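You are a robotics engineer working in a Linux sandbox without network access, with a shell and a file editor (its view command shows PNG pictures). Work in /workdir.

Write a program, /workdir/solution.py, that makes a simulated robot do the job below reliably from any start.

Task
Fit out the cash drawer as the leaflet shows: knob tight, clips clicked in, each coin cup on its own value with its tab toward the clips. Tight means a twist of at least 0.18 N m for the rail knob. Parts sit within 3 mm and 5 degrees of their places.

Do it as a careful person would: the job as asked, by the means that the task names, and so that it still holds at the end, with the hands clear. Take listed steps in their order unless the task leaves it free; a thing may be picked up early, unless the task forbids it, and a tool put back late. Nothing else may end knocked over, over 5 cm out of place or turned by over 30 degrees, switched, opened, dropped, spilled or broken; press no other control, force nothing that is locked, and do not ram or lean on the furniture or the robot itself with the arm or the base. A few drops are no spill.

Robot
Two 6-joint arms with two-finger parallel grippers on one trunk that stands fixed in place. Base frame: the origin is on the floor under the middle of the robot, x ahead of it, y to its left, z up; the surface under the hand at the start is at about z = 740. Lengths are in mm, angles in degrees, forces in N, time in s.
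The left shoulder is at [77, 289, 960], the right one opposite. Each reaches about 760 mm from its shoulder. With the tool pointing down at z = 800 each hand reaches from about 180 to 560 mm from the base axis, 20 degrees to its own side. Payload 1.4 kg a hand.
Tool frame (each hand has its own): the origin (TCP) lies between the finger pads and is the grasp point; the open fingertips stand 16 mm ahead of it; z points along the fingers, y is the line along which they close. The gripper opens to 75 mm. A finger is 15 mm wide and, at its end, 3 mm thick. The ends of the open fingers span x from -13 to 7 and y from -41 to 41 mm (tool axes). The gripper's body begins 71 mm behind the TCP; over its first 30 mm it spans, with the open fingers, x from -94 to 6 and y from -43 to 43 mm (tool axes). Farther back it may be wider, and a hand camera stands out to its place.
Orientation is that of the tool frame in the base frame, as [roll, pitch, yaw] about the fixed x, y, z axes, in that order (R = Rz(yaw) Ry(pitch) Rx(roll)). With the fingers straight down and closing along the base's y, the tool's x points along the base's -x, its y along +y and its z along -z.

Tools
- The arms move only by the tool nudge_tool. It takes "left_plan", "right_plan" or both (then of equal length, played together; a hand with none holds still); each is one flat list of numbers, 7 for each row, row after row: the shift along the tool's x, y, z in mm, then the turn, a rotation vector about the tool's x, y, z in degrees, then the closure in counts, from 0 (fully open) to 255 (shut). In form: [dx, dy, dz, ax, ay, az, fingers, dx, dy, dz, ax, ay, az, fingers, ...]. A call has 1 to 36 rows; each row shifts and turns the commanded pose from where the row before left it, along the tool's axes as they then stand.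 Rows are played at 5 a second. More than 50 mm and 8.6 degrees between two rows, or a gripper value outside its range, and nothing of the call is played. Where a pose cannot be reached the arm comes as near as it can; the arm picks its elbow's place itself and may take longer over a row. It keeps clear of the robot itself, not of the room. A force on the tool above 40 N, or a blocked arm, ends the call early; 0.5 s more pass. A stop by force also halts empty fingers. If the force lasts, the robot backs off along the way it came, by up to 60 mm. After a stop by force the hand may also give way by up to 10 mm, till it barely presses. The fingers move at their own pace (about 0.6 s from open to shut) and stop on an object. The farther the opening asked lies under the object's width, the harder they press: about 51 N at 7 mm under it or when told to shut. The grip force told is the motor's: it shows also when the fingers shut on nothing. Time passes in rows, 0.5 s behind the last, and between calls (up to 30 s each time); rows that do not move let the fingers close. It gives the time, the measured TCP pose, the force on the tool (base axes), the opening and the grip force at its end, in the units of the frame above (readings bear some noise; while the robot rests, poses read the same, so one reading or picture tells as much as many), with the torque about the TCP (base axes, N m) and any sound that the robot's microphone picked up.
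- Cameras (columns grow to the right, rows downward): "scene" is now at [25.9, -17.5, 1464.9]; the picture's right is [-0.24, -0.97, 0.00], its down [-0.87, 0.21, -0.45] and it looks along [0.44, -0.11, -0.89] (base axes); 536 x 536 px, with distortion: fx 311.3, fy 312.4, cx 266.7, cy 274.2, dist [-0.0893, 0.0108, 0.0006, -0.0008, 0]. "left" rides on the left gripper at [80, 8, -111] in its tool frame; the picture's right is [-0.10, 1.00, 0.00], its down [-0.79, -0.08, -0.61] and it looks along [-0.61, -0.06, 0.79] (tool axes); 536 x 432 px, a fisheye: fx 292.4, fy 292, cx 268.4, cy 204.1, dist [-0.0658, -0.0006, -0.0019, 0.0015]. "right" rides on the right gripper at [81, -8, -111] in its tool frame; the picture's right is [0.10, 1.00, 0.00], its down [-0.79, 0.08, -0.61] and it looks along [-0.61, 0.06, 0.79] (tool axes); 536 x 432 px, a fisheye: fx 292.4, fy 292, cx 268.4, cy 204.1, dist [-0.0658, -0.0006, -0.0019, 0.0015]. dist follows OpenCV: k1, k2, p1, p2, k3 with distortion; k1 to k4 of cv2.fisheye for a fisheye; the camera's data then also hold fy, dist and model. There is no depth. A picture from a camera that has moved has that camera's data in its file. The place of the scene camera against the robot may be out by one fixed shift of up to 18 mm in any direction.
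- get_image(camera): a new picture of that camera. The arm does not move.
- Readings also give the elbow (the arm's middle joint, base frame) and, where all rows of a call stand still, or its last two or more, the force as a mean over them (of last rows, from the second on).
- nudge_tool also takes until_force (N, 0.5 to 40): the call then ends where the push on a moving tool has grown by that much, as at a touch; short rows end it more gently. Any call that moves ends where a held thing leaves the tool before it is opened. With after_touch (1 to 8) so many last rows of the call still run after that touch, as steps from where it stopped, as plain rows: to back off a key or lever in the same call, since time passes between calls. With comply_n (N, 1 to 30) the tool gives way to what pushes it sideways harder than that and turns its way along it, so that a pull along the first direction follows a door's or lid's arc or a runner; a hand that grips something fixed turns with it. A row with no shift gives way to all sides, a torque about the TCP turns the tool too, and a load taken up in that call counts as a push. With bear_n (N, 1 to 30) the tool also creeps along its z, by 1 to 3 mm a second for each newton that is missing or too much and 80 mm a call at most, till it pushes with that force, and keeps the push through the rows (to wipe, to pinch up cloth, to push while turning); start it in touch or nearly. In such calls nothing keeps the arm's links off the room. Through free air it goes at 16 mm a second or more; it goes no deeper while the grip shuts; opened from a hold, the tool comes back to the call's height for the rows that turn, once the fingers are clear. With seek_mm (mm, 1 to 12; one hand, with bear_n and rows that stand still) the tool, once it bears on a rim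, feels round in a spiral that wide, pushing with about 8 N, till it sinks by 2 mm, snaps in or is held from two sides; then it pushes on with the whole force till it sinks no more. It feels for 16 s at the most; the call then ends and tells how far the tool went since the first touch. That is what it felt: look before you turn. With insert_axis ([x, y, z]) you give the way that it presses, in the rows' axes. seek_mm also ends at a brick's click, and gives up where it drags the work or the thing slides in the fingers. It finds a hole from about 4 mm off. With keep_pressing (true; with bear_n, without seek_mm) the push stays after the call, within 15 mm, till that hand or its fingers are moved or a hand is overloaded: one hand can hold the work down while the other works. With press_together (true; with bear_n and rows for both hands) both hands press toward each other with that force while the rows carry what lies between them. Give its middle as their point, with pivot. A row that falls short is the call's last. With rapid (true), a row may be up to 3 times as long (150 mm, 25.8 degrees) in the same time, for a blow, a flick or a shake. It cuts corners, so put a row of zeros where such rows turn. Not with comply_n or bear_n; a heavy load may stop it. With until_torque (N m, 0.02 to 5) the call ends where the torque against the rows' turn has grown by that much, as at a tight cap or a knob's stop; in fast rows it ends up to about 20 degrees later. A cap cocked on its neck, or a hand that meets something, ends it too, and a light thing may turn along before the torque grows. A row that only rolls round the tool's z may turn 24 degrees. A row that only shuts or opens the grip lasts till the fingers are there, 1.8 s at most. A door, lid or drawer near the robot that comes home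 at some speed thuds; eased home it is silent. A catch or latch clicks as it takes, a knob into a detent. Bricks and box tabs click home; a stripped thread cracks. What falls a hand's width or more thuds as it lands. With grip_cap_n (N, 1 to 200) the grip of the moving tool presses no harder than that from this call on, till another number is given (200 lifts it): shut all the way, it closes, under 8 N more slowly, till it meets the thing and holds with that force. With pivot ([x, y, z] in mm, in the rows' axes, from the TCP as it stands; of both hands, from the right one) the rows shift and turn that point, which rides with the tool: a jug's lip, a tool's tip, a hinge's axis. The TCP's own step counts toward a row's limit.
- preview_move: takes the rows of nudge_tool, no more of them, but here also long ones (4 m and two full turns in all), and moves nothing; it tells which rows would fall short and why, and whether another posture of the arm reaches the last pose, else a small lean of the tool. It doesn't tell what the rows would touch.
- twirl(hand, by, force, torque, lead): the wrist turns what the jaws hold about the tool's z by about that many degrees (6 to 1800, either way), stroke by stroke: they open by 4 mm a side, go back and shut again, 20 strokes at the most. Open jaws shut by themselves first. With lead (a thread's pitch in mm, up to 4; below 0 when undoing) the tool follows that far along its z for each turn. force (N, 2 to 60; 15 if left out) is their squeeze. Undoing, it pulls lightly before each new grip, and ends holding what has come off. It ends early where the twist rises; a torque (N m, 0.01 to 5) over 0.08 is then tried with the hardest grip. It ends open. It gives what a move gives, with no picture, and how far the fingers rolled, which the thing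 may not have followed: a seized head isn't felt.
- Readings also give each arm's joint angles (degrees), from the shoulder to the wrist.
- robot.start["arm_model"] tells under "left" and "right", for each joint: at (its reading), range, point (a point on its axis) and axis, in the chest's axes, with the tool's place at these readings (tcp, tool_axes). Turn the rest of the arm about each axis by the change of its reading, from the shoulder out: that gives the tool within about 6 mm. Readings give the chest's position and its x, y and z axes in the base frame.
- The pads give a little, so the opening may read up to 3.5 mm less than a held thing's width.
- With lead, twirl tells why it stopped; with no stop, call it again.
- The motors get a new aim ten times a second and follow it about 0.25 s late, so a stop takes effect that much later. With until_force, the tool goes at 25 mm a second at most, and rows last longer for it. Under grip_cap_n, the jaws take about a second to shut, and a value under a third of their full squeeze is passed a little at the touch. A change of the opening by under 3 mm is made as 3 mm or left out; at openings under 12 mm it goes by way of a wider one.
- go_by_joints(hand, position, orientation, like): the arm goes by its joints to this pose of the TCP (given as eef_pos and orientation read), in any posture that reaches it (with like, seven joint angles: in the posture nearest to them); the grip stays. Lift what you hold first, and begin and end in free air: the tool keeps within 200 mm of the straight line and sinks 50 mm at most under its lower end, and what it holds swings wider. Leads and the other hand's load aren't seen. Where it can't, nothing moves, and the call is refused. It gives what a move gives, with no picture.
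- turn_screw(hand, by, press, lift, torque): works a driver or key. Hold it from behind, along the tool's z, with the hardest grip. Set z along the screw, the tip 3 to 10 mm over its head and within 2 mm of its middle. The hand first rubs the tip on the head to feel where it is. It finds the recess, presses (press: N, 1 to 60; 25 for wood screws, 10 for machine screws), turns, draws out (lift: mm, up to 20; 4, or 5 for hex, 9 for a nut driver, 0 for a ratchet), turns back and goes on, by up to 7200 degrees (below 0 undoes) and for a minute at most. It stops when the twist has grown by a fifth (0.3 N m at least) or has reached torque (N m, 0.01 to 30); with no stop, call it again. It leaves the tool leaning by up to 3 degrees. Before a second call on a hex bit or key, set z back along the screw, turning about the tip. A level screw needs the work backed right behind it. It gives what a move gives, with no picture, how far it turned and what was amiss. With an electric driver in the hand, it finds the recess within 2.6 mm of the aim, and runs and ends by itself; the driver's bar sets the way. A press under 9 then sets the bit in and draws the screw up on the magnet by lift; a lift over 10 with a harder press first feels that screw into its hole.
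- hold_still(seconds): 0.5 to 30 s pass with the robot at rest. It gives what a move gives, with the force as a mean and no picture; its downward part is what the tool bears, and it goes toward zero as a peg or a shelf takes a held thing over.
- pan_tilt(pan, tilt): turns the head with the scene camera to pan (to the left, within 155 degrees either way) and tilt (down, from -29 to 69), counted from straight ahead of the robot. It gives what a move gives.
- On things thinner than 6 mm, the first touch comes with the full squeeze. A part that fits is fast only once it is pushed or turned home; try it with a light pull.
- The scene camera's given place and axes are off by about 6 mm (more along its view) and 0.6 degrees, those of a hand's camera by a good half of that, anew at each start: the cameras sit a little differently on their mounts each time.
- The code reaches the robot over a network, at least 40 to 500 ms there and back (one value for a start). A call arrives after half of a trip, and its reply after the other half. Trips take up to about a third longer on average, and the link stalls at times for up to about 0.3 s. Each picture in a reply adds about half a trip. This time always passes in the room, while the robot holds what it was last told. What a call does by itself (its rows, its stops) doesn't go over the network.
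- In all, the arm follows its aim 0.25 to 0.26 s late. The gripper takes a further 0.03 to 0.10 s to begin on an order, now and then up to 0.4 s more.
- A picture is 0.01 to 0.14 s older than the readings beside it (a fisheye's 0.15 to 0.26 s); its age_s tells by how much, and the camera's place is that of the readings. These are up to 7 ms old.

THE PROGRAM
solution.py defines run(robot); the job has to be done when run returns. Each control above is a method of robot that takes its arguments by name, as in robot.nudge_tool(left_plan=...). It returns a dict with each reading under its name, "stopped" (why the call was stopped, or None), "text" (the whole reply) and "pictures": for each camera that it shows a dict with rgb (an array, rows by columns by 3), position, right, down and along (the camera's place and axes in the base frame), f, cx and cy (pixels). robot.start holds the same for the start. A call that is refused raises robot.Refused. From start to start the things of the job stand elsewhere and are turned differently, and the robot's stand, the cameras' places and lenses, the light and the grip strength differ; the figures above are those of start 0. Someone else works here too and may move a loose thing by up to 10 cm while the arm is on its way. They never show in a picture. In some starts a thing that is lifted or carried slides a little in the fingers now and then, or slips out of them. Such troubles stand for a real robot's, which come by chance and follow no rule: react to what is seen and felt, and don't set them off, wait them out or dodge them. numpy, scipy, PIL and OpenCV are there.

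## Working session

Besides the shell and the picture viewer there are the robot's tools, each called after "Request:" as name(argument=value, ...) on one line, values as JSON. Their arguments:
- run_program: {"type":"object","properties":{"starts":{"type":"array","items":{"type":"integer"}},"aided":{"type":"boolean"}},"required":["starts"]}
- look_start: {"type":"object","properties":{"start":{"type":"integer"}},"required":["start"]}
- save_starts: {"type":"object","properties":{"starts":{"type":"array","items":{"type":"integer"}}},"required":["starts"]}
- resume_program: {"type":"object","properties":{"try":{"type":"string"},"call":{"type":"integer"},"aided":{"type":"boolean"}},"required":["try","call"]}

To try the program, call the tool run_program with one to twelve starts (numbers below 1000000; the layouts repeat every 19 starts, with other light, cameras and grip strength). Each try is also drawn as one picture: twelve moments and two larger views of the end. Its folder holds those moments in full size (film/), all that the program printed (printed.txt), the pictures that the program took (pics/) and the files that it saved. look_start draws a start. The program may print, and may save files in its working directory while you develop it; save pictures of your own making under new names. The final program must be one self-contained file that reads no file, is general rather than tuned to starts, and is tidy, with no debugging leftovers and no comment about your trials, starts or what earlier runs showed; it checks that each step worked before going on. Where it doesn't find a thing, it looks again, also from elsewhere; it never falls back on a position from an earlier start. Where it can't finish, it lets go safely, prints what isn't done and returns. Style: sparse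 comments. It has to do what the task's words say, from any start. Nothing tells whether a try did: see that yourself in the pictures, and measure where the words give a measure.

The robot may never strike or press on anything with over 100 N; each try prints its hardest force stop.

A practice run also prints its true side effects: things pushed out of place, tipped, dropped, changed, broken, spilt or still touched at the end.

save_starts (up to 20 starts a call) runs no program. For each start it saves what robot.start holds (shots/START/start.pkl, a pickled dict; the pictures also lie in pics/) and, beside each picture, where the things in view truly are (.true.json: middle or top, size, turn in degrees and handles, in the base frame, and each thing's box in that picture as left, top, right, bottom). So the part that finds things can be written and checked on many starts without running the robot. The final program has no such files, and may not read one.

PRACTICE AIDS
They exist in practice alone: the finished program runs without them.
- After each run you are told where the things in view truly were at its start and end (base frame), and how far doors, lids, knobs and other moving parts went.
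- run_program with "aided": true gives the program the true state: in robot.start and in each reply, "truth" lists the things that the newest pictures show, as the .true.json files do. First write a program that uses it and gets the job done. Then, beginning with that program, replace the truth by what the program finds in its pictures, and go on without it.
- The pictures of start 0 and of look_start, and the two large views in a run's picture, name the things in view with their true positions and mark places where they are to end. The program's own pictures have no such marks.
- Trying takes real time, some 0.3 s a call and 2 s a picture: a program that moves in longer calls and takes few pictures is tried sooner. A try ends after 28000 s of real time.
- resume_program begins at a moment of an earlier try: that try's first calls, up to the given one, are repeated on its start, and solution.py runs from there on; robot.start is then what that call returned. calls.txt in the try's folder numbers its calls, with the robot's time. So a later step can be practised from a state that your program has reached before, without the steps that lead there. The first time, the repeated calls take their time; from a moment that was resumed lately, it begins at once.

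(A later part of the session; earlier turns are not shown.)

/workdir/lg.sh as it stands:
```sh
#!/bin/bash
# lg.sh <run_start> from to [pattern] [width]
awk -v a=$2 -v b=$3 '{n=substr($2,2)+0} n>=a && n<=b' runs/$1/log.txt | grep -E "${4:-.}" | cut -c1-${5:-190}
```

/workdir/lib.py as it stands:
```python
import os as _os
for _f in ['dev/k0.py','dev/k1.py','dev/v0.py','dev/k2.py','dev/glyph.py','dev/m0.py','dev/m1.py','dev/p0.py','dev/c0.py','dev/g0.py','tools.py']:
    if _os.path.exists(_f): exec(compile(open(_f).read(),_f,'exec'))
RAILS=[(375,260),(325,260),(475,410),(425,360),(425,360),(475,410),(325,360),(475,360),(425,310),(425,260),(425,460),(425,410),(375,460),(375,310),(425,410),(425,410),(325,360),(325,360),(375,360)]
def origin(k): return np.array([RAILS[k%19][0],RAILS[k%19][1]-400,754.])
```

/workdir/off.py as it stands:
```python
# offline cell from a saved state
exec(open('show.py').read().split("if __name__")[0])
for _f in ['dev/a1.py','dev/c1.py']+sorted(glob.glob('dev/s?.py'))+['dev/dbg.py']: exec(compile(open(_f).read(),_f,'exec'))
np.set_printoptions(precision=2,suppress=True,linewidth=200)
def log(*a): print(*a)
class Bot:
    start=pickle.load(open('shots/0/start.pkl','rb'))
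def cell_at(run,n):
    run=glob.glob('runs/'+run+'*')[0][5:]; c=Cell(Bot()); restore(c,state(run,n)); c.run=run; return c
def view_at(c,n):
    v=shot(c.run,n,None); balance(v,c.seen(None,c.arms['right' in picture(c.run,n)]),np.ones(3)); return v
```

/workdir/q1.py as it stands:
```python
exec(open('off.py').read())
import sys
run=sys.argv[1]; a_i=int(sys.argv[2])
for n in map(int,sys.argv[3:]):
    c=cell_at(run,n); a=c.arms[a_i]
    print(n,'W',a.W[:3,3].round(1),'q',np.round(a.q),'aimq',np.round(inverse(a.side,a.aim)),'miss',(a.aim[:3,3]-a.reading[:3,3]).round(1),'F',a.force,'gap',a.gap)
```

```bash
cd /workdir && ./lg.sh 037_start29 484 503 "." 230 | head -50
```

```text
804 #484 go -1.5 [ 0.6 -1.1  0.   0. ] is [ 0.1 -1.8  0.9] F [1.1 2.9 7.1] M [-1.4 -1.9  0. ] gap 2.0
806 #487 look right [-70.9  18.6  66.9] fix [ 1.3 -0.5  1.1  0.1  0.1 -0.1] sup 0.79 560 True
806 #487 sits grey cup <0.83 sup0.74 n305 col0.87 bl0.18 sh0.78 [-51.7  36.4   4.8] r[ 0.1 -0.1  0.1]> <0.83 sup0.74 n306 col0.87 bl0.19 sh0.78 [-51.7  36.2   4.9] r[ 0.  -0.2  0.1]> 1.340230358032163 0.15460206719982209
806 #487 PLAN white cup <right c1.69 tilt48 tip[23.5 -0.  39.9] y[0. 1. 0.] gap48> -> <right c1.00 tilt45 tip[23.5  0.  39.9] y[0. 1. 0.] gap48> goal[-52.3 112.5   4.3] r[0. 0. 0.]
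811 #489 look right [  49.6 -465.8   85.7] fix [-0.6  0.1 -0.6 -0.1  0.1  0.1] sup 0.80 21 True
811 #489 track white cup <0.51 sup0.60 n413 col0.44 bl0.19 sh1.00 [  37.8 -434.4   -2.7] r[19.   0.1 -4.9]>
811 #489 detect white cup <0.68 sup0.60 n413 col0.44 bl0.19 sh1.00 [  37.8 -434.4   -2.7] r[19.   0.1 -4.9]> <0.60 sup0.63 n83 col0.55 bl0.13 sh0.39 [ -16.  -435.3   32.7] r[172.4 -38.5  15.6]>
811 #489 track orange cup <0.86 sup0.73 n215 col0.85 bl0.12 sh0.87 [ 132.5 -385.1   -0.1] r[-0.3  0.2 90.9]>
811 #489 take 2.065156615463105 2.0538727056313206 2
816 #490 approach 13 [-0.3 -1.5  0.6 -0.3 -0.  -0.1] [-4.6  2.8  2. ]
816 #491 approach 0 [ 0.  -0.8 -0.5 -0.4  0.  -0.5] [ 0.1 -1.1  2.6]
818 #492 closed 31.1 31.6
820 #493 STOP right stopped in row 10 (right hand): the held thing left the tool; the commanded pose is now the measured one
820 #493 TROUBLE white cup it slipped out
824 #495 look right [  70.7 -201.7  192.4] fix [ 0.5 -0.8  0.3 -0.1 -0.1  0. ] sup 0.67 179 True
824 #495 track white cup <-0.30 sup0.16 n338 col-0.03 bl0.19 sh1.00 [ 105.8 -231.2  101.5] r[17.2 14.2 -5.4]>
824 #495 detect white cup <-0.30 sup0.16 n338 col-0.03 bl0.19 sh1.00 [ 105.8 -231.2  101.5] r[17.2 14.2 -5.4]> <0.74 sup0.71 n34 col0.92 bl0.11 sh0.59 [ 174.8 -317.6   35.9] r[168.4 -16.6  41.7]>
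824 #495 track green cup <0.89 sup0.65 n210 col0.99 bl0.10 sh1.00 [ 155.2 -214.4    0.1] r[ 0.1 -0.4 38.5]>
828 #497 look right [ 157.1 -295.4  102.4] fix [-0.3 -0.5 -0.4 -0.1 -0.1  0.1] sup 0.68 106 True
828 #497 track white cup <0.40 sup0.36 n168 col0.78 bl0.08 sh1.00 [ 180.7 -320.3   35.2] r[169.2 -18.4  37. ]>
828 #497 detect white cup <0.40 sup0.36 n168 col0.78 bl0.08 sh1.00 [ 180.7 -320.3   35.2] r[169.2 -18.4  37. ]> <0.82 sup0.56 n192 col0.93 bl0.06 sh1.00 [ 168.8 -318.2   22.7] r[ 10.7 104.5 -10.6]>
828 #497 PLAN white cup None
842 #499 look right [ 164.  -297.2  101.3] fix [ 0.3 -0.4 -0.1 -0.  -0.1  0. ] sup 0.65 104 True
842 #499 track white cup <0.81 sup0.54 n189 col0.92 bl0.06 sh1.00 [ 169.1 -320.6   22.6] r[ 11.  104.4 -11. ]>
842 #499 detect white cup <0.81 sup0.54 n189 col0.92 bl0.06 sh1.00 [ 169.1 -320.6   22.6] r[ 11.  104.4 -11. ]> <0.81 sup0.55 n189 col0.92 bl0.06 sh1.00 [ 169.1 -320.6   22.7] r[ 11.  104.4 -11. ]>
842 #499 track orange cup <0.51 sup0.51 n255 col0.54 bl0.17 sh0.88 [ 133.5 -388.6    0.3] r[ 0.2  1.5 89.4]>
842 #499 detect orange cup <0.59 sup0.51 n255 col0.54 bl0.17 sh0.88 [ 133.5 -388.6    0.3] r[ 0.2  1.5 89.4]> <0.32 sup0.42 n82 col0.59 bl0.18 sh0.23 [ 114.  -428.2   -0.2] r[23.4 11.6 -7.7]>
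842 #499 PLAN white cup None
852 #501 look right [ 163.5 -300.4  100. ] fix [ 0.  -0.3 -0.1 -0.  -0.   0. ] sup 0.62 106 True
852 #501 track white cup <0.81 sup0.54 n196 col0.92 bl0.06 sh1.00 [ 168.8 -320.1   22.8] r[ 11.2 104.5 -10.6]>
852 #501 detect white cup <0.81 sup0.54 n196 col0.92 bl0.06 sh1.00 [ 168.8 -320.1   22.8] r[ 11.2 104.5 -10.6]> <0.81 sup0.54 n196 col0.92 bl0.06 sh1.00 [ 168.8 -320.1   22.8] r[ 11.2 104.5 -10.6]>
852 #501 track orange cup <0.55 sup0.57 n302 col0.55 bl0.18 sh0.91 [ 133.2 -389.3    0.2] r[-0.7  2.5 89.3]>
852 #501 detect orange cup <0.65 sup0.57 n302 col0.55 bl0.18 sh0.91 [ 133.2 -389.3    0.2] r[-0.7  2.5 89.3]> <0.34 sup0.63 n47 col0.56 bl0.17 sh0.11 [ 148.  -431.7   18.4] r[-57.7 -53.1  73.9]>
852 #501 PLAN white cup None
862 #503 look right [ 163.7 -300.7  100. ] fix [ 0.1 -0.3 -0.  -0.   0.  -0. ] sup 0.61 107 True
862 #503 track white cup <0.81 sup0.54 n196 col0.92 bl0.06 sh1.00 [ 168.8 -320.1   22.7] r[ 11.2 104.4 -10.8]>
862 #503 detect white cup <0.81 sup0.54 n196 col0.92 bl0.06 sh1.00 [ 168.8 -320.1   22.7] r[ 11.2 104.4 -10.8]> <0.81 sup0.54 n196 col0.92 bl0.06 sh1.00 [ 168.8 -320.1   22.7] r[ 11.2 104.4 -10.8]>
862 #503 track orange cup <0.55 sup0.57 n303 col0.55 bl0.18 sh0.92 [ 133.1 -389.3    0.2] r[-0.5  2.7 89.2]>
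862 #503 detect orange cup <0.65 sup0.57 n303 col0.55 bl0.18 sh0.92 [ 133.1 -389.3    0.2] r[-0.5  2.7 89.2]> <0.24 sup0.36 n124 col0.62 bl0.22 sh0.34 [ 119.9 -421.7    0.5] r[28.3 12.9  4.5]>
862 #503 PLAN white cup None
862 #503 PLAN purple cup <right c0.24 tilt1 tip[21.4 -0.  35. ] y[-1. -0.  0.] gap20> -> <right c0.16 tilt0 tip[21.4 -0.  35. ] y[-1.  0.  0.] gap20> goal[-103.4 -112.5    4.3] r[0. 0. 0.]
```

```bash
cd /workdir && python q1.py 037_start22 1 29 34 35 36 37 40 41 42 43 44 50 51 52 53 91 92 93 99 100; ./lg.sh 037_start22 36 53 " go " 200; sed -n '36,44p' runs/037_start22/calls.txt | cut -c1-260; cat dev/k0.py | sed -n '60,125p'
```

```text
29 W [-89.7 213.7  71.7] q [ 67.  66.  38.  70.  -5. 111.] aimq [ 67.  64.  40.  69.  -6. 112.] miss [-0.6 -0.9  1.3] F [1.9 3.3 1.6] gap 19.7
34 W [-86.5 214.7  31.7] q [ 67.  66.  46.  60.  -6. 112.] aimq [ 67.  66.  47.  60.  -6. 112.] miss [ 0.9 -1.9  1.3] F [-3.1 -8.2 -0.1] gap 3.4
35 W [ 35.8 -76.3  94.5] q [ 22.  61.  44.  81.   4. -22.] aimq [ 22.  61.  43.  81.   4. -23.] miss [-0.1  1.2  1. ] F [ 5.3  1.2 -0.2] gap 2.9
36 W [ 34.9 -78.   93.5] q [ 22.  61.  44.  81.   4. -23.] aimq [ 22.  61.  43.  81.   4. -23.] miss [-0.   1.3  1.2] F [ 5.3  1.2 -0.2] gap 2.9
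37 W [ 34.8 -78.1  93.6] q [ 22.  61.  44.  81.   4. -22.] aimq [ 22.  61.  43.  81.   4. -23.] miss [0.  1.3 1.1] F [ 2.7  0.6 -0.7] gap 2.9
40 W [ 35.3 -77.   89.2] q [ 22.  62.  43.  81.   4. -22.] aimq [ 22.  62.  43.  80.   5. -23.] miss [ 0.1  1.9 -0.5] F [-3.9 -0.8 -0.4] gap 2.9
41 W [ 35.7 -75.6  80.9] q [ 22.  62.  45.  79.   4. -22.] aimq [ 22.  62.  45.  79.   5. -23.] miss [-0.3  1.9  0.2] F [4.2 1.5 1.3] gap 2.9
42 W [ 33.8 -74.1  69.1] q [ 22.  62.  47.  76.   5. -23.] aimq [ 22.  62.  47.  77.   5. -23.] miss [1.6 0.6 2.2] F [ 2.  -0.1 -0.3] gap 2.9
43 W [ 39.6 -64.8  65.8] q [ 22.  67.  40.  80.   8. -23.] aimq [ 22.  67.  40.  80.   8. -23.] miss [0. 0. 0.] F [ 9.6  4.  -1.6] gap 2.9
44 W [ 42.2 -75.7  96.8] q [ 22.  61.  42.  81.   4. -23.] aimq [ 22.  62.  42.  82.   5. -23.] miss [-7.1  0.5 -1.8] F [-11.1  -4.   -1.6] gap 2.9
50 W [ 35.  -75.9  82.7] q [ 22.  62.  44.  79.   4. -22.] aimq [ 22.  63.  43.  79.   5. -22.] miss [ 1.2  3.4 -1.9] F [8.5 3.3 0. ] gap 2.9
51 W [ 36.5 -76.3  73.6] q [ 22.  63.  45.  78.   4. -22.] aimq [ 22.  63.  45.  77.   5. -22.] miss [-0.2  4.2 -3.8] F [ 5.7  2.5 -0.2] gap 2.9
52 W [ 43.4 -72.9  67.8] q [ 22.  66.  40.  80.   4. -23.] aimq [ 22.  66.  40.  80.   4. -23.] miss [0. 0. 0.] F [ 8.1  4.1 -1.1] gap 3.1
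53 W [ 42.7 -74.5  93.4] q [ 21.  62.  41.  80.   4. -22.] aimq [ 22.  62.  41.  82.   4. -22.] miss [-7.8 -0.6  1.7] F [-5.5 -1.5 -3.2] gap 2.9
91 W [ 33.4 -75.7  73.3] q [ 22.  63.  44.  79.   4. -22.] aimq [ 22.  63.  44.  78.   5. -22.] miss [0.  1.9 0.1] F [ 9.7  4.  -0.3] gap 2.9
92 W [ 59.9 -66.5  72.2] q [ 22.  66.  37.  77.   5. -22.] aimq [ 22.  66.  37.  77.   5. -22.] miss [0. 0. 0.] F [-2.8 -3.4  7.1] gap 2.9
93 W [ 44.  -73.1  85.4] q [ 22.  64.  40.  80.   4. -22.] aimq [ 22.  63.  39.  84.   4. -22.] miss [-9.2 -2.1  9.6] F [ 8.5  2.8 -3.2] gap 2.9
99 W [ 32.5 -76.8  79.7] q [ 22.  64.  42.  81.   4. -22.] aimq [ 22.  63.  41.  82.   5. -22.] miss [-2.9  1.2  7.5] F [-7.6 -3.5 -3.5] gap 2.9
100 W [ 26.2 -79.6  74.4] q [ 22.  64.  43.  81.   4. -22.] aimq [ 22.  64.  42.  80.   5. -22.] miss [5.4 5.  4.4] F [-3.9 -2.2 -1.7] gap 2.9
81 #39 go 50.0 [-6.5  0.   2.5  0. ] is [-6.7 -1.7 50.5] F [-3.9 -0.8 -0.4] M [-0.3  0.2 -0.2] gap 2.9
83 #41 go 43.0 [-6.5  0.   2.5  0. ] is [-6.4 -0.4 42.3] F [4.2 1.5 1.3] M [-0.4  0.2  0.5] gap 2.9
84 #42 go 32.7 [-6.5  0.   2.5  0. ] is [-8.5  1.  30.2] F [ 2.  -0.1 -0.3] M [-0.6  0.4  0.9] gap 2.9
86 #43 go 32.0 [ 5.5 -1.   2.5  0. ] is [-3.5 11.1 25.5] F [ 9.6  4.  -1.6] M [ 0.2 -0.4 -0.3] gap 2.9
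91 #48 go 50.0 [-6.5  0.   2.5  0. ] is [-7.8 -3.3 50.9] F [ 9.2  3.6 -1. ] M [ 0.1  0.  -0.3] gap 2.9
92 #50 go 43.0 [-6.5  0.   2.5  0. ] is [-6.7 -0.9 44.3] F [8.5 3.3 0. ] M [0.2 0.8 0. ] gap 2.9
94 #51 go 32.7 [-6.5  0.   2.5  0. ] is [-5.3 -1.3 35. ] F [ 5.7  2.5 -0.2] M [ 0.1  0.8 -0.5] gap 2.9
96 #52 go 32.0 [2.3 1.3 2.5 0. ] is [ 1.7  1.7 29.3] F [ 8.1  4.1 -1.1] M [ 0.8 -0.1 -0.8] gap 3.1
36 76.0 s get_image
37 80.0 s nudge_tool
38 80.3 s get_image
39 81.3 s nudge_tool
40 81.7 s get_image
41 82.6 s nudge_tool
42 84.0 s nudge_tool
43 86.4 s nudge_tool
44 88.4 s nudge_tool


def wrap(a):
    return (a + 180.0) % 360.0 - 180.0


def heading(v):
    return math.degrees(math.atan2(v[1], v[0]))


def gap_between(A, B):
    c = (np.trace(A[:3, :3].T @ B[:3, :3]) - 1) / 2
    return float(np.linalg.norm(A[:3, 3] - B[:3, 3])), math.degrees(math.acos(max(-1, min(1, c))))


def blend(A, B, t):
    return pose(A[:3, 3] + t * (B[:3, 3] - A[:3, 3]), A[:3, :3] @ rot(t * rotvec(A[:3, :3].T @ B[:3, :3])))


def hand_down(yaw=0.0, pitch=0.0, roll=0.0):
    """Fingers down; the camera looks toward yaw, and pitch swings the fingertips that way."""
    return rz(yaw) @ ry(-pitch) @ rx(roll) @ DOWN


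UPPER, FORE, FORE_RISE, WRIST = 264.0, 245.0, 60.0, 74.0
TCP_FROM_WRIST = np.array([44.0, 0.0, 166.3])
LOW = np.array([-140.0, -88, 2, -88, -88, -118])
HIGH = np.array([140.0, 118, 175, 85, 88, 118])


def forward(side, q):
    """q: base yaw, shoulder, elbow, wrist pitch, wrist yaw, roll, alike for both arms."""
    R0 = rz(q[0])
    p = np.array([60.0, 300.0 * side, 960.0]) + R0 @ (20 * X + ry(q[1]) @ (UPPER * Z))
    p = p + R0 @ ry(q[1] + q[2] - 90) @ np.array([FORE, 0, FORE_RISE])
    R = R0 @ ry(q[1] + q[2] + q[3] - 180)
    p = p - R @ (WRIST * Z)
    R = R @ rx(q[4]) @ rz(q[5]) @ DOWN
    return pose(p + R @ TCP_FROM_WRIST, R)


def inverse(side, T):
    """Joint angles for one tool pose or an array of them; the elbow is straight where the arm is too short."""
    R = T[..., :3, :3]
    w = T[..., :3, 3] - R @ TCP_FROM_WRIST - (60.0, 300.0 * side, 960.0)
    yaw = np.arctan2(w[..., 1], w[..., 0])
    c, s = np.cos(yaw)[..., None], np.sin(yaw)[..., None]
    ahead, across = c * R[..., 0, :] + s * R[..., 1, :], c * R[..., 1, :] - s * R[..., 0, :]
    lean = np.arctan2(-ahead[..., 2], -R[..., 2, 2])
    sway, roll = np.arcsin(np.clip(across[..., 2], -1, 1)), np.arctan2(-across[..., 0], across[..., 1])
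    r, h = np.hypot(w[..., 0], w[..., 1]) - 20 + WRIST * np.sin(lean), w[..., 2] + WRIST * np.cos(lean)
    fore = math.hypot(FORE, FORE_RISE)
    c = (r * r + h * h - UPPER ** 2 - fore ** 2) / (2 * UPPER * fore)
    bend = np.arccos(np.clip(c, -1, 1))
    shoulder = np.arctan2(r, h) - np.arctan2(fore * np.sin(bend), UPPER + fore * np.cos(bend))
    elbow = bend + math.atan2(FORE_RISE, FORE)
    return wrap(np.degrees(np.stack([yaw, shoulder, elbow, lean + np.pi - shoulder - elbow, sway, roll], -1)))


def slack(q):
    """Degrees left to the nearest joint limit or to the stretched elbow; below 0 is out of reach."""
    return np.minimum(np.minimum(q - LOW, HIGH - q).min(-1), (q[..., 2] - 23) / 2)
```

```bash
cd /workdir && ./lg.sh 037_start25 60 200 "PLAN|TROUBLE| go |side|held|sits|SLID" 175 | sed -E 's/ M \[.*\] gap/ gap/; s/sup0\.[0-9]+ n[0-9]+ col.* sh[0-9.]+//' | head -120
```

```text
113 #60 go -3.0 [ 1.8 -0.1  0.   0. ] is [ 0.7  0.5 -0.5] F [-1.2 -0.6  6.1] gap 3.1
116 #63 sits divider <1.08  [ 39.8 -75.1   4.4] r[-1.   0.4  
116 #63 PLAN divider <left c0.36 tilt7 tip[-0.  -0.  26.5] y[0. 1. 0.] gap20> -> <left c0.14 tilt0 tip[ 0.   0.  26.5] y[0. 1. 0.] gap20> goal[39.6  0.   4.3] r[0. 0. 0.]
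130 #71 held <0.65  [33.1  1.  64.8] r[ 0.1  2.1 -0.4]> change [-0.1 -0.2 -0. ] [-0.  -0.   0.1]
134 #73 side <0.45  [32.1  1.5 65.2] r[ 0.7  1.7 -0.4]> change [-1.2  0.2  0.2] [ 0.2 -0.4 -0. ]
134 #73 side <0.48  [28.4  1.5 65.4] r[ 0.7  1.5 -0.4]> change [-4.9  0.2  0.3] [ 0.2 -0.6 -0. ]
136 #74 go 50.0 [-6.5  0.   2.5  0. ] is [-6.1  0.5 51.1] F [ 3.  -3.3  0.4] gap 3.1
136 #75 held <0.62  [33.   0.8 57.1] r[ 0.1  2.2 -0.3]> change [-0.  -0.1 -0. ] [-0.1 -0.   0. ]
137 #76 go 43.0 [-6.5  0.   2.5  0. ] is [-7.9  1.3 40.5] F [ 7.5 -8.1 -0.6] gap 3.1
139 #77 go 32.7 [-6.5  0.   2.5  0. ] is [-6.7  0.1 35. ] F [ 0.3 -1.4  1.5] gap 3.1
141 #78 go 32.0 [ 3.7 -0.1  2.5  0. ] is [ 4.1 -1.5 33.5] F [-6.8  5.9 -0.3] gap 3.1
142 #79 go 27.6 [ 3.7 -0.3  2.5  0. ] is [ 1.5 -1.9 32.5] F [ 4.7 -4.4  4.3] gap 3.1
144 #80 go 27.6 [ 3.7  0.2  2.5 -0.5] is [ 1.3 -1.3 32.1] F [ 6.6 -5.6  7.3] gap 3.1
145 #81 go 27.6 [ 3.7  0.8  2.5 -1. ] is [ 2.7 -0.9 32.2] F [ 3.  -2.4  4.5] gap 3.1
147 #82 go 27.6 [ 3.7  1.2  2.5 -1.4] is [ 3.2 -0.6 32.6] F [ 1.9 -0.9  4.6] gap 3.1
148 #83 go 27.6 [ 3.7  1.7  2.5 -1.8] is [ 2.4  0.8 32. ] F [ 3.  -2.9  4.1] gap 3.1
150 #84 go 27.6 [ 3.7  2.1  2.5 -2.2] is [ 1.4  1.1 31.8] F [-2.3  2.6  2.5] gap 3.1
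151 #85 go 26.6 [ 3.7  2.1  2.5 -2.2] is [ 1.2  0.8 31.4] F [-4.1  5.4  3.8] gap 3.1
152 #86 go 27.6 [ 3.7  2.5  2.5 -2.6] is [ 2.   1.3 31.5] F [ 6.5 -4.4  7.2] gap 3.1
154 #87 go 27.6 [ 3.7  3.   2.5 -3. ] is [ 3.2  2.5 31.5] F [-2.7  2.9  6.1] gap 3.1
155 #88 go 35.6 [ 3.7  3.   2.5 -3. ] is [ 3.3  3.5 34.6] F [-3.5  3.1 -2.1] gap 3.1
155 #89 held <0.59  [42.7 -1.5 36.1] r[-1.   2.7 -2.8]> change [-0.  -0.1 -0. ] [-0.1 -0.   0. ]
157 #90 go 27.6 [ 3.7  1.7  2.5 -1.9] is [ 3.5  1.6 31.1] F [ 6.2 -3.7  8. ] gap 3.1
159 #91 go 27.6 [ 3.7  1.3  2.5 -1.5] is [ 3.6  0.  31.7] F [ 7.4 -5.1  7.3] gap 3.1
160 #92 go 27.6 [ 3.7 -0.2  2.5 -0.1] is [ 2.2 -1.7 31.8] F [ 6.  -1.5  6.9] gap 3.1
162 #93 go 27.6 [ 3.7 -0.7  2.5  0.4] is [ 2.9 -4.  32.1] F [ 7.8 -3.7  5.8] gap 3.1
162 #93 TROUBLE divider it does not go in
162 #93 PLAN divider <left c0.00 tilt3 tip[ 0.2  0.2 26.5] y[0. 1. 0.] gap22> -> <left c0.14 tilt0 tip[ 0.2  0.2 26.5] y[0. 1. 0.] gap22> goal[39.6  0.   4.3] r[0. 0. 0.]
163 #95 held <0.62  [33.  -0.7 61.6] r[-0.5  2.6 -0.1]> change [-0.  -0.1 -0. ] [-0.1 -0.   0. ]
164 #97 side <0.44  [32.1 -0.2 61.8] r[ 0.2  2.8 -0.1]> change [-1.   0.2  0.1] [ 0.2  0.1 -0. ]
164 #97 side <0.45  [31.7 -0.2 61.8] r[ 0.2  2.8 -0.1]> change [-1.4  0.2  0.1] [ 0.2  0.1 -0. ]
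166 #98 go 50.0 [-6.5  0.   2.5  0. ] is [-8.3  0.1 49.1] F [ 1.  -0.3 -2.2] gap 3.1
166 #99 held <0.61  [31.2 -0.7 56.4] r[-0.7  2.7 -0.1]> change [-0.  -0.1 -0. ] [-0.2 -0.   0. ]
168 #100 go 43.0 [-6.5  0.   2.5  0. ] is [-7.1 -1.  45. ] F [-7.6  8.5 -0.4] gap 3.1
169 #101 go 32.7 [-6.5  0.   2.5  0. ] is [-5.8 -0.1 35.3] F [0.9 0.2 0.5] gap 3.1
171 #102 go 32.0 [2.8 0.1 2.5 0. ] is [ 5.1 -1.7 33.1] F [-6.9  6.2 -0.5] gap 3.1
173 #103 go 27.6 [ 2.8 -0.3  2.5  0. ] is [ 2.1 -1.6 30.7] F [-5.8  6.6  4.5] gap 3.1
174 #104 go 27.6 [ 2.8  0.1  2.5 -0.5] is [ 2.1 -0.8 30.9] F [ 6.8 -5.8  5.6] gap 3.1
176 #105 go 27.6 [ 2.8  0.6  2.5 -0.9] is [ 2.5  0.7 30.9] F [ 8.7 -5.8  5.4] gap 3.1
178 #106 go 27.6 [ 2.8  0.3  2.5 -0.6] is [ 2.8 -0.1 30.9] F [ 8.8 -5.5  6.4] gap 3.1
179 #107 go 27.6 [ 2.8  1.1  2.5 -1.4] is [ 4.1  1.5 30.3] F [-6.8  7.4  3.6] gap 3.1
180 #108 go 26.6 [ 2.8  1.1  2.5 -1.4] is [ 2.7  1.8 30. ] F [-2.2  3.9  4.2] gap 3.1
181 #109 go 27.6 [ 2.8 -1.   2.5  0.6] is [ 4.  -1.5 30.6] F [ 3.3 -1.1  5.6] gap 3.1
183 #110 go 27.6 [ 2.8  1.4  2.5 -1.6] is [ 2.9  1.5 30.1] F [ 2.2 -1.3  6.9] gap 3.1
184 #111 go 27.6 [ 2.8 -1.1  2.5  0.7] is [ 3.9 -3.  30. ] F [ 1.3 -0.4  7. ] gap 3.1
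185 #112 go 35.6 [ 2.8 -1.1  2.5  0.7] is [ 4.6 -2.3 33.3] F [-2.9  3.5 -0.4] gap 3.1
185 #113 held <0.59  [44.2 -3.8 35.1] r[-0.5  2.1  0.6]> change [-0.  -0.1 -0. ] [-0.1 -0.   0. ]
188 #114 go 27.6 [ 2.8  1.9  2.5 -2.1] is [ 2.7  3.3 30.4] F [ 7.6 -4.4  8.3] gap 3.1
189 #115 go 27.6 [ 2.8  0.4  2.5 -0.7] is [ 2.   0.7 30. ] F [ 5.8 -4.8  6.5] gap 3.1
191 #116 go 27.6 [ 2.8  1.4  2.5 -1.6] is [ 2.4  1.3 29.7] F [-1.9  2.4  4.6] gap 3.1
192 #117 go 27.6 [ 2.8  0.3  2.5 -0.6] is [ 3.  -0.9 29.8] F [-3.9  4.8  4.8] gap 3.1
192 #117 TROUBLE divider it does not go in
192 #117 PLAN divider <left c0.00 tilt2 tip[ 0.2  0.3 26.5] y[0. 1. 0.] gap22> -> <left c0.20 tilt1 tip[ 0.2  0.3 26.5] y[0. 1. 0.] gap22> goal[39.6  0.   4.3] r[0. 0. 0.]
194 #119 held <0.58  [31.8 -3.4 62.7] r[-0.9  2.6 -0.3]> change [-0.  -0.1 -0. ] [-0.2 -0.   0. ]
195 #121 side <0.42  [30.3 -2.7 63.3] r[-0.1  3.6 -0.3]> change [-1.6  0.3  0.5] [ 0.3  0.9 -0. ]
195 #121 side <0.42  [30.2 -2.7 63.4] r[-0.1  3.6 -0.3]> change [-1.8  0.3  0.6] [ 0.3  0.9 -0. ]
197 #122 go 50.0 [-6.5  0.   2.5  0. ] is [-8.4 -1.8 48.8] F [ 6.2 -5.9  0.6] gap 3.1
197 #123 held <0.58  [30.7 -2.2 56.1] r[-0.9  2.8 -0.3]> change [-0.  -0.1 -0. ] [-0.2 -0.   0. ]
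199 #124 go 43.0 [-6.5  0.   2.5  0. ] is [-5.5  0.3 45.5] F [ 1.  -1.9  1.6] gap 3.1
200 #125 go 32.7 [-6.5  0.   2.5  0. ] is [-6.6  1.9 32.6] F [-3.5  3.8  0.3] gap 3.1
202 #126 go 32.0 [ 3.6 -1.9  2.5  0. ] is [ 4.8 -2.4 31.7] F [-7.7  6.3  0. ] gap 3.1
204 #127 go 27.6 [ 3.6 -0.5  2.5  0. ] is [ 3.2 -0.8 30.4] F [ 7.8 -6.6  5.7] gap 3.1
205 #128 go 27.6 [ 3.6 -0.1  2.5 -0.3] is [ 3.6 -0.2 30. ] F [ 4.3 -4.   5.1] gap 3.1
207 #129 go 27.6 [ 3.6  0.3  2.5 -0.7] is [ 2.   1.5 30. ] F [ 8.6 -7.9  5. ] gap 3.1
208 #130 go 27.6 [ 3.6 -0.1  2.5 -0.4] is [ 3.4  0.6 29.8] F [1.3 0.1 3.6] gap 3.1
209 #131 go 26.6 [ 3.6 -0.1  2.5 -0.4] is [ 3.2  0.4 29.4] F [10.  -5.2  7.8] gap 3.1
211 #132 go 27.6 [ 3.6 -1.2  2.5  0.6] is [ 3.7 -0.5 29.4] F [1.5 1.  4.8] gap 3.1
212 #133 go 27.6 [ 3.6 -1.7  2.5  1.1] is [ 4.7 -3.1 29.6] F [ 2.  -2.   5.1] gap 3.1
214 #134 go 27.6 [ 3.6 -1.2  2.5  0.7] is [ 3.4 -1.8 29.8] F [ 4.5 -3.1  5.2] gap 3.1
216 #135 go 27.6 [ 3.6  0.9  2.5 -1.3] is [ 2.2  2.8 29.2] F [-6.6  8.2  3. ] gap 3.1
216 #136 go 19.0 [ 1.6  0.9  0.  -1.3] is [-0.9  1.  24.5] F [ 8.8 -3.7 11.2] gap 3.1
218 #137 go 16.0 [ 1.6  0.9  0.  -1.3] is [ 0.5  0.9 21.3] F [ 8.5 -3.3 11.2] gap 3.1
219 #138 go 8.0 [ 1.6  0.9  0.  -1.3] is [ 2.3  1.1 15.1] F [ 5.4 -1.1 11.1] gap 3.1
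220 #139 go 5.0 [ 1.6  0.9  0.  -1.3] is [ 3.2  1.  12.4] F [ 3.2  1.1 11.7] gap 3.1
220 #139 TROUBLE divider it sticks in the slots
220 #139 PLAN divider <left c0.00 tilt3 tip[ 0.3  0.4 26.5] y[0. 1. 0.] gap22> -> <left c0.29 tilt1 tip[ 0.3  0.4 26.5] y[0. 1. 0.] gap22> goal[39.6  0.   4.3] r[0. 0. 0.]
222 #141 held <0.71  [33.2  2.2 64.5] r[0.3 2.3 0.6]> change [-0.  -0.4  0.1] [0.1 0.1 0.6]
224 #143 side <0.35  [24.4  2.5 69.3] r[ 0.8 17.3  0.5]> change [-9.   0.4  4.6] [ 0.4 15.1  0.1]
224 #143 side <0.51  [11.8  2.5 73.1] r[ 0.9 17.7  0.5]> change [-21.8   0.6   7.8] [ 0.5 15.5  0.1]
225 #144 go 50.0 [-6.5  0.   2.5  0. ] is [-5.5  2.1 50.7] F [ 2.6 -2.7  1.1] gap 3.1
225 #145 held <0.71  [33.4  1.3 57.7] r[-0.1  2.6  0.5]> change [-0.  0.  0.] [-0.1  0.   0.2]
227 #146 go 43.0 [-6.5  0.   2.5  0. ] is [-6.5 -0.3 43.1] F [-2.2  1.3  0.7] gap 3.1
228 #147 go 32.7 [-6.5  0.   2.5  0. ] is [-5.7 -0.5 33.3] F [ 1.9 -0.8  1.8] gap 3.1
231 #148 go 32.0 [2.7 0.5 2.5 0. ] is [ 3.2 -1.7 32.1] F [-6.6  6.2 -0.6] gap 3.1
232 #149 go 27.6 [ 2.7 -0.3  2.5  0. ] is [ 2.5 -1.3 28.9] F [0.3 0.2 1.8] gap 3.1
233 #150 go 19.0 [ 0.7 -0.3  0.   0. ] is [-0.2 -1.1 17.8] F [ 7.1 -6.5 -0.3] gap 3.1
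234 #151 go 8.0 [ 0.7 -0.3  0.   0. ] is [-1.3 -1.4 12.7] F [-0.7  3.6  6.6] gap 3.1
235 #152 go -3.0 [ 0.7 -0.3  0.   0. ] is [-0.8 -1.   6.7] F [-0.5  5.7 12.6] gap 3.1
237 #153 go -6.0 [ 0.7 -0.3  0.   0. ] is [-0.4 -1.5  3.4] F [ 3.9  2.4 12.9] gap 3.1
237 #153 TROUBLE divider it sticks in the slots
237 #153 PLAN divider <left c0.00 tilt3 tip[ 0.4  0.7 26.5] y[0. 1. 0.] gap22> -> <left c0.26 tilt1 tip[ 0.4  0.7 26.5] y[0. 1. 0.] gap22> goal[39.6  0.   4.3] r[0. 0. 0.]
239 #155 held <0.57  [36.2 -1.6 64.5] r[0.3 2.4 0.8]> change [-0.  -0.2  0.1] [0.1 0.1 0.5]
241 #157 side <0.36  [24.2 -1.5 70.2] r[ 0.9 24.8  0.6]> change [-12.2   0.5   5.4] [ 0.6 22.6  0.1]
241 #157 side <0.45  [18.6 -1.4 72.5] r[ 1.  25.5  0.7]> change [-17.9   0.6   7.5] [ 0.8 23.3  0.2]
242 #158 go 50.0 [-6.5  0.   2.5  0. ] is [-5.1 -0.  47.8] F [ 7.2 -7.6 -0.2] gap 3.1
242 #159 held <0.59  [33.9 -0.3 54.3] r[0.3 2.9 0.7]> change [-0.  0.  0.] [-0.   0.   0.3]
244 #160 go 43.0 [-6.5  0.   2.5  0. ] is [-6.9  0.5 42.2] F [ 8.  -6.8 -0.8] gap 3.1
246 #161 go 32.7 [-6.5  0.   2.5  0. ] is [-7.2 -0.  34.6] F [ 4.6 -3.3  0. ] gap 3.1
248 #162 go 32.0 [4.2 0.  2.5 0. ] is [ 3.3 -1.7 35.3] F [-6.8  6.3 -0.6] gap 3.1
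250 #163 go 27.6 [ 4.2 -0.3  2.5  0. ] is [ 3.6 -0.6 32. ] F [ 4.4 -4.  -0.3] gap 3.1
251 #164 go 26.6 [ 4.2 -0.3  2.5  0. ] is [ 3.  -1.1 29.2] F [-0.6 -0.2  1. ] gap 3.1
252 #165 go 19.0 [ 2.2 -0.3  0.   0. ] is [ 0.4 -0.2 19.1] F [ 8.8 -9.  -0.9] gap 3.1
253 #166 go 8.0 [ 2.2 -0.3  0.   0. ] is [ 0.3 -0.7 10.8] F [ 1.1 -1.4  1.4] gap 3.1
254 #167 go -3.0 [ 2.2 -0.3  0.   0. ] is [-0.2 -0.9  4.4] F [ 7.1 -4.   9.4] gap 3.1
255 #168 go -6.0 [ 2.2 -0.3  0.   0. ] is [-1.2 -1.1  3.1] F [ 2.5  1.4 10.8] gap 3.1
255 #168 TROUBLE divider it sticks in the slots
255 #168 PLAN divider <left c0.00 tilt3 tip[ 0.4  0.9 26.4] y[0. 1. 0.] gap22> -> <left c0.25 tilt1 tip[ 0.4  0.9 26.4] y[0. 1. 0.] gap22> goal[39.6  0.   4.3] r[0. 0. 0.]
257 #170 held <0.62  [33.6 -0.2 68. ] r[0.2 2.3 0.4]> change [-0. -0.  0.] [-0.   0.1  0.3]
259 #172 side <0.33  [22.   0.  73.9] r[ 1.  25.7  0.3]> change [-11.9   0.6   5.5] [ 0.9 23.5  0.2]
259 #172 side <0.39  [18.3  0.2 75.3] r[ 1.1 26.2  0.4]> change [-15.6   0.7   6.8] [ 1.  24.   0.3]
261 #173 go 50.0 [-6.5  0.   2.5  0. ] is [-6.4  0.4 52.4] F [ 1.2 -1.   1.6] gap 3.1
261 #174 held <0.65  [32.9  0.4 59.4] r[0.2 2.4 0.6]> change [-0.   0.1  0. ] [-0.   0.   0.2]
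262 #175 go 43.0 [-6.5  0.   2.5  0. ] is [-6.1 -0.2 43.5] F [-0.8  0.2  1.8] gap 3.1
264 #176 go 32.7 [-6.5  0.   2.5  0. ] is [-7.9 -0.4 32.3] F [0.1 0.4 0.5] gap 3.1
266 #177 go 32.0 [4.9 0.4 2.5 0. ] is [ 3.3 -0.3 31.4] F [-6.3  5.7 -0.9] gap 3.1
268 #178 go 27.6 [ 4.9 -0.1  2.5  0. ] is [ 3.5 -0.4 26.6] F [ 3.8 -4.1  0.2] gap 3.1
268 #179 go 19.0 [ 2.9 -0.1  0.   0. ] is [ 1.5  1.4 16.1] F [ 8.5 -7.1 -1.4] gap 3.1
270 #180 go 8.0 [ 2.9 -0.1  0.   0. ] is [ 2.2 -0.   8.6] F [ 1.7 -0.1  2. ] gap 3.1
271 #181 go -3.0 [ 2.9 -0.1  0.   0. ] is [ 2.  -0.7  3. ] F [ 9.9 -4.  11.6] gap 3.1
272 #182 go -6.0 [ 2.9 -0.1  0.   0. ] is [ 1.2 -0.2  2.3] F [ 7.2 -3.4 14.8] gap 3.1
```

```bash
cd /workdir && python show.py 037_start25 73 143 m=01 s=1.4 c=2 && ./lg.sh 037_start25 63 73 "." 200
```

```text
116 #63 look right [ 35.6 -74.6  86.3] fix [-0.6  0.8  0.4  0.1 -0.1  0.2] sup 0.80 782 True
116 #63 sits divider <1.08 sup0.95 n120 col0.96 bl0.11 sh0.91 [ 39.9 -74.6   4.3] r[-0.2  0.3  0.4]> <1.04 sup0.95 n120 col0.90 bl0.12 sh0.93 [ 39.8 -75.1   4.4] r[-1.   0.4  0.4]> 0.6069117761021532 
116 #63 PLAN divider <left c0.36 tilt7 tip[-0.  -0.  26.5] y[0. 1. 0.] gap20> -> <left c0.14 tilt0 tip[ 0.   0.  26.5] y[0. 1. 0.] gap20> goal[39.6  0.   4.3] r[0. 0. 0.]
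122 #66 look left [-42.3 256.4  81.5] fix [-0.2 -0.5 -0.   0.  -0.1  0.1] sup 0.76 727 True
122 #66 track divider <0.73 sup0.69 n142 col0.64 bl0.12 sh1.00 [-48.  255.1  -0.3] r[-0.  0. -0.]>
122 #66 detect divider <0.73 sup0.69 n142 col0.64 bl0.12 sh1.00 [-48.  255.1  -0.3] r[-0.  0. -0.]>
122 #66 track divider <1.05 sup0.90 n164 col0.91 bl0.07 sh0.74 [-85.6 295.2  -0. ] r[-0.1  0.1  0.1]>
122 #66 track knob <1.09 sup0.93 n72 col1.00 bl0.10 sh1.00 [-90.3 345.1  -0.1] r[-0.1  0.  -0.2]>
122 #66 take 7.600470578053606 7.365990450208234 2
124 #67 approach 13 [ 0.7 -0.7  0.8 -0.4  0.   0.1] [-4.2  1.2  1. ]
125 #68 approach 0 [ 0.1 -1.  -0.3 -0.4  0.   0. ] [ 0.1 -0.4  3. ]
126 #69 closed 3.1 3.9
130 #71 look left [ 34.9  -0.7 107.8] fix [ 0.3 -1.8  0.5 -0.4  0.2  0. ] sup 0.84 819 True
130 #71 held <0.65 sup0.86 n100 col0.80 bl0.51 sh0.86 [33.1  1.  64.8] r[ 0.1  2.1 -0.4]> change [-0.1 -0.2 -0. ] [-0.  -0.   0.1]
134 #73 look right [   0.7 -124.8  264.6] fix [-0.8  0.6 -0.7 -0.   0.1  0.1] sup 0.74 317 True
134 #73 side <0.45 sup0.49 n116 col0.71 bl0.36 sh0.93 [32.1  1.5 65.2] r[ 0.7  1.7 -0.4]> change [-1.2  0.2  0.2] [ 0.2 -0.4 -0. ]
134 #73 side <0.48 sup0.49 n117 col0.74 bl0.34 sh0.93 [28.4  1.5 65.4] r[ 0.7  1.5 -0.4]> change [-4.9  0.2  0.3] [ 0.2 -0.6 -0. ]
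```

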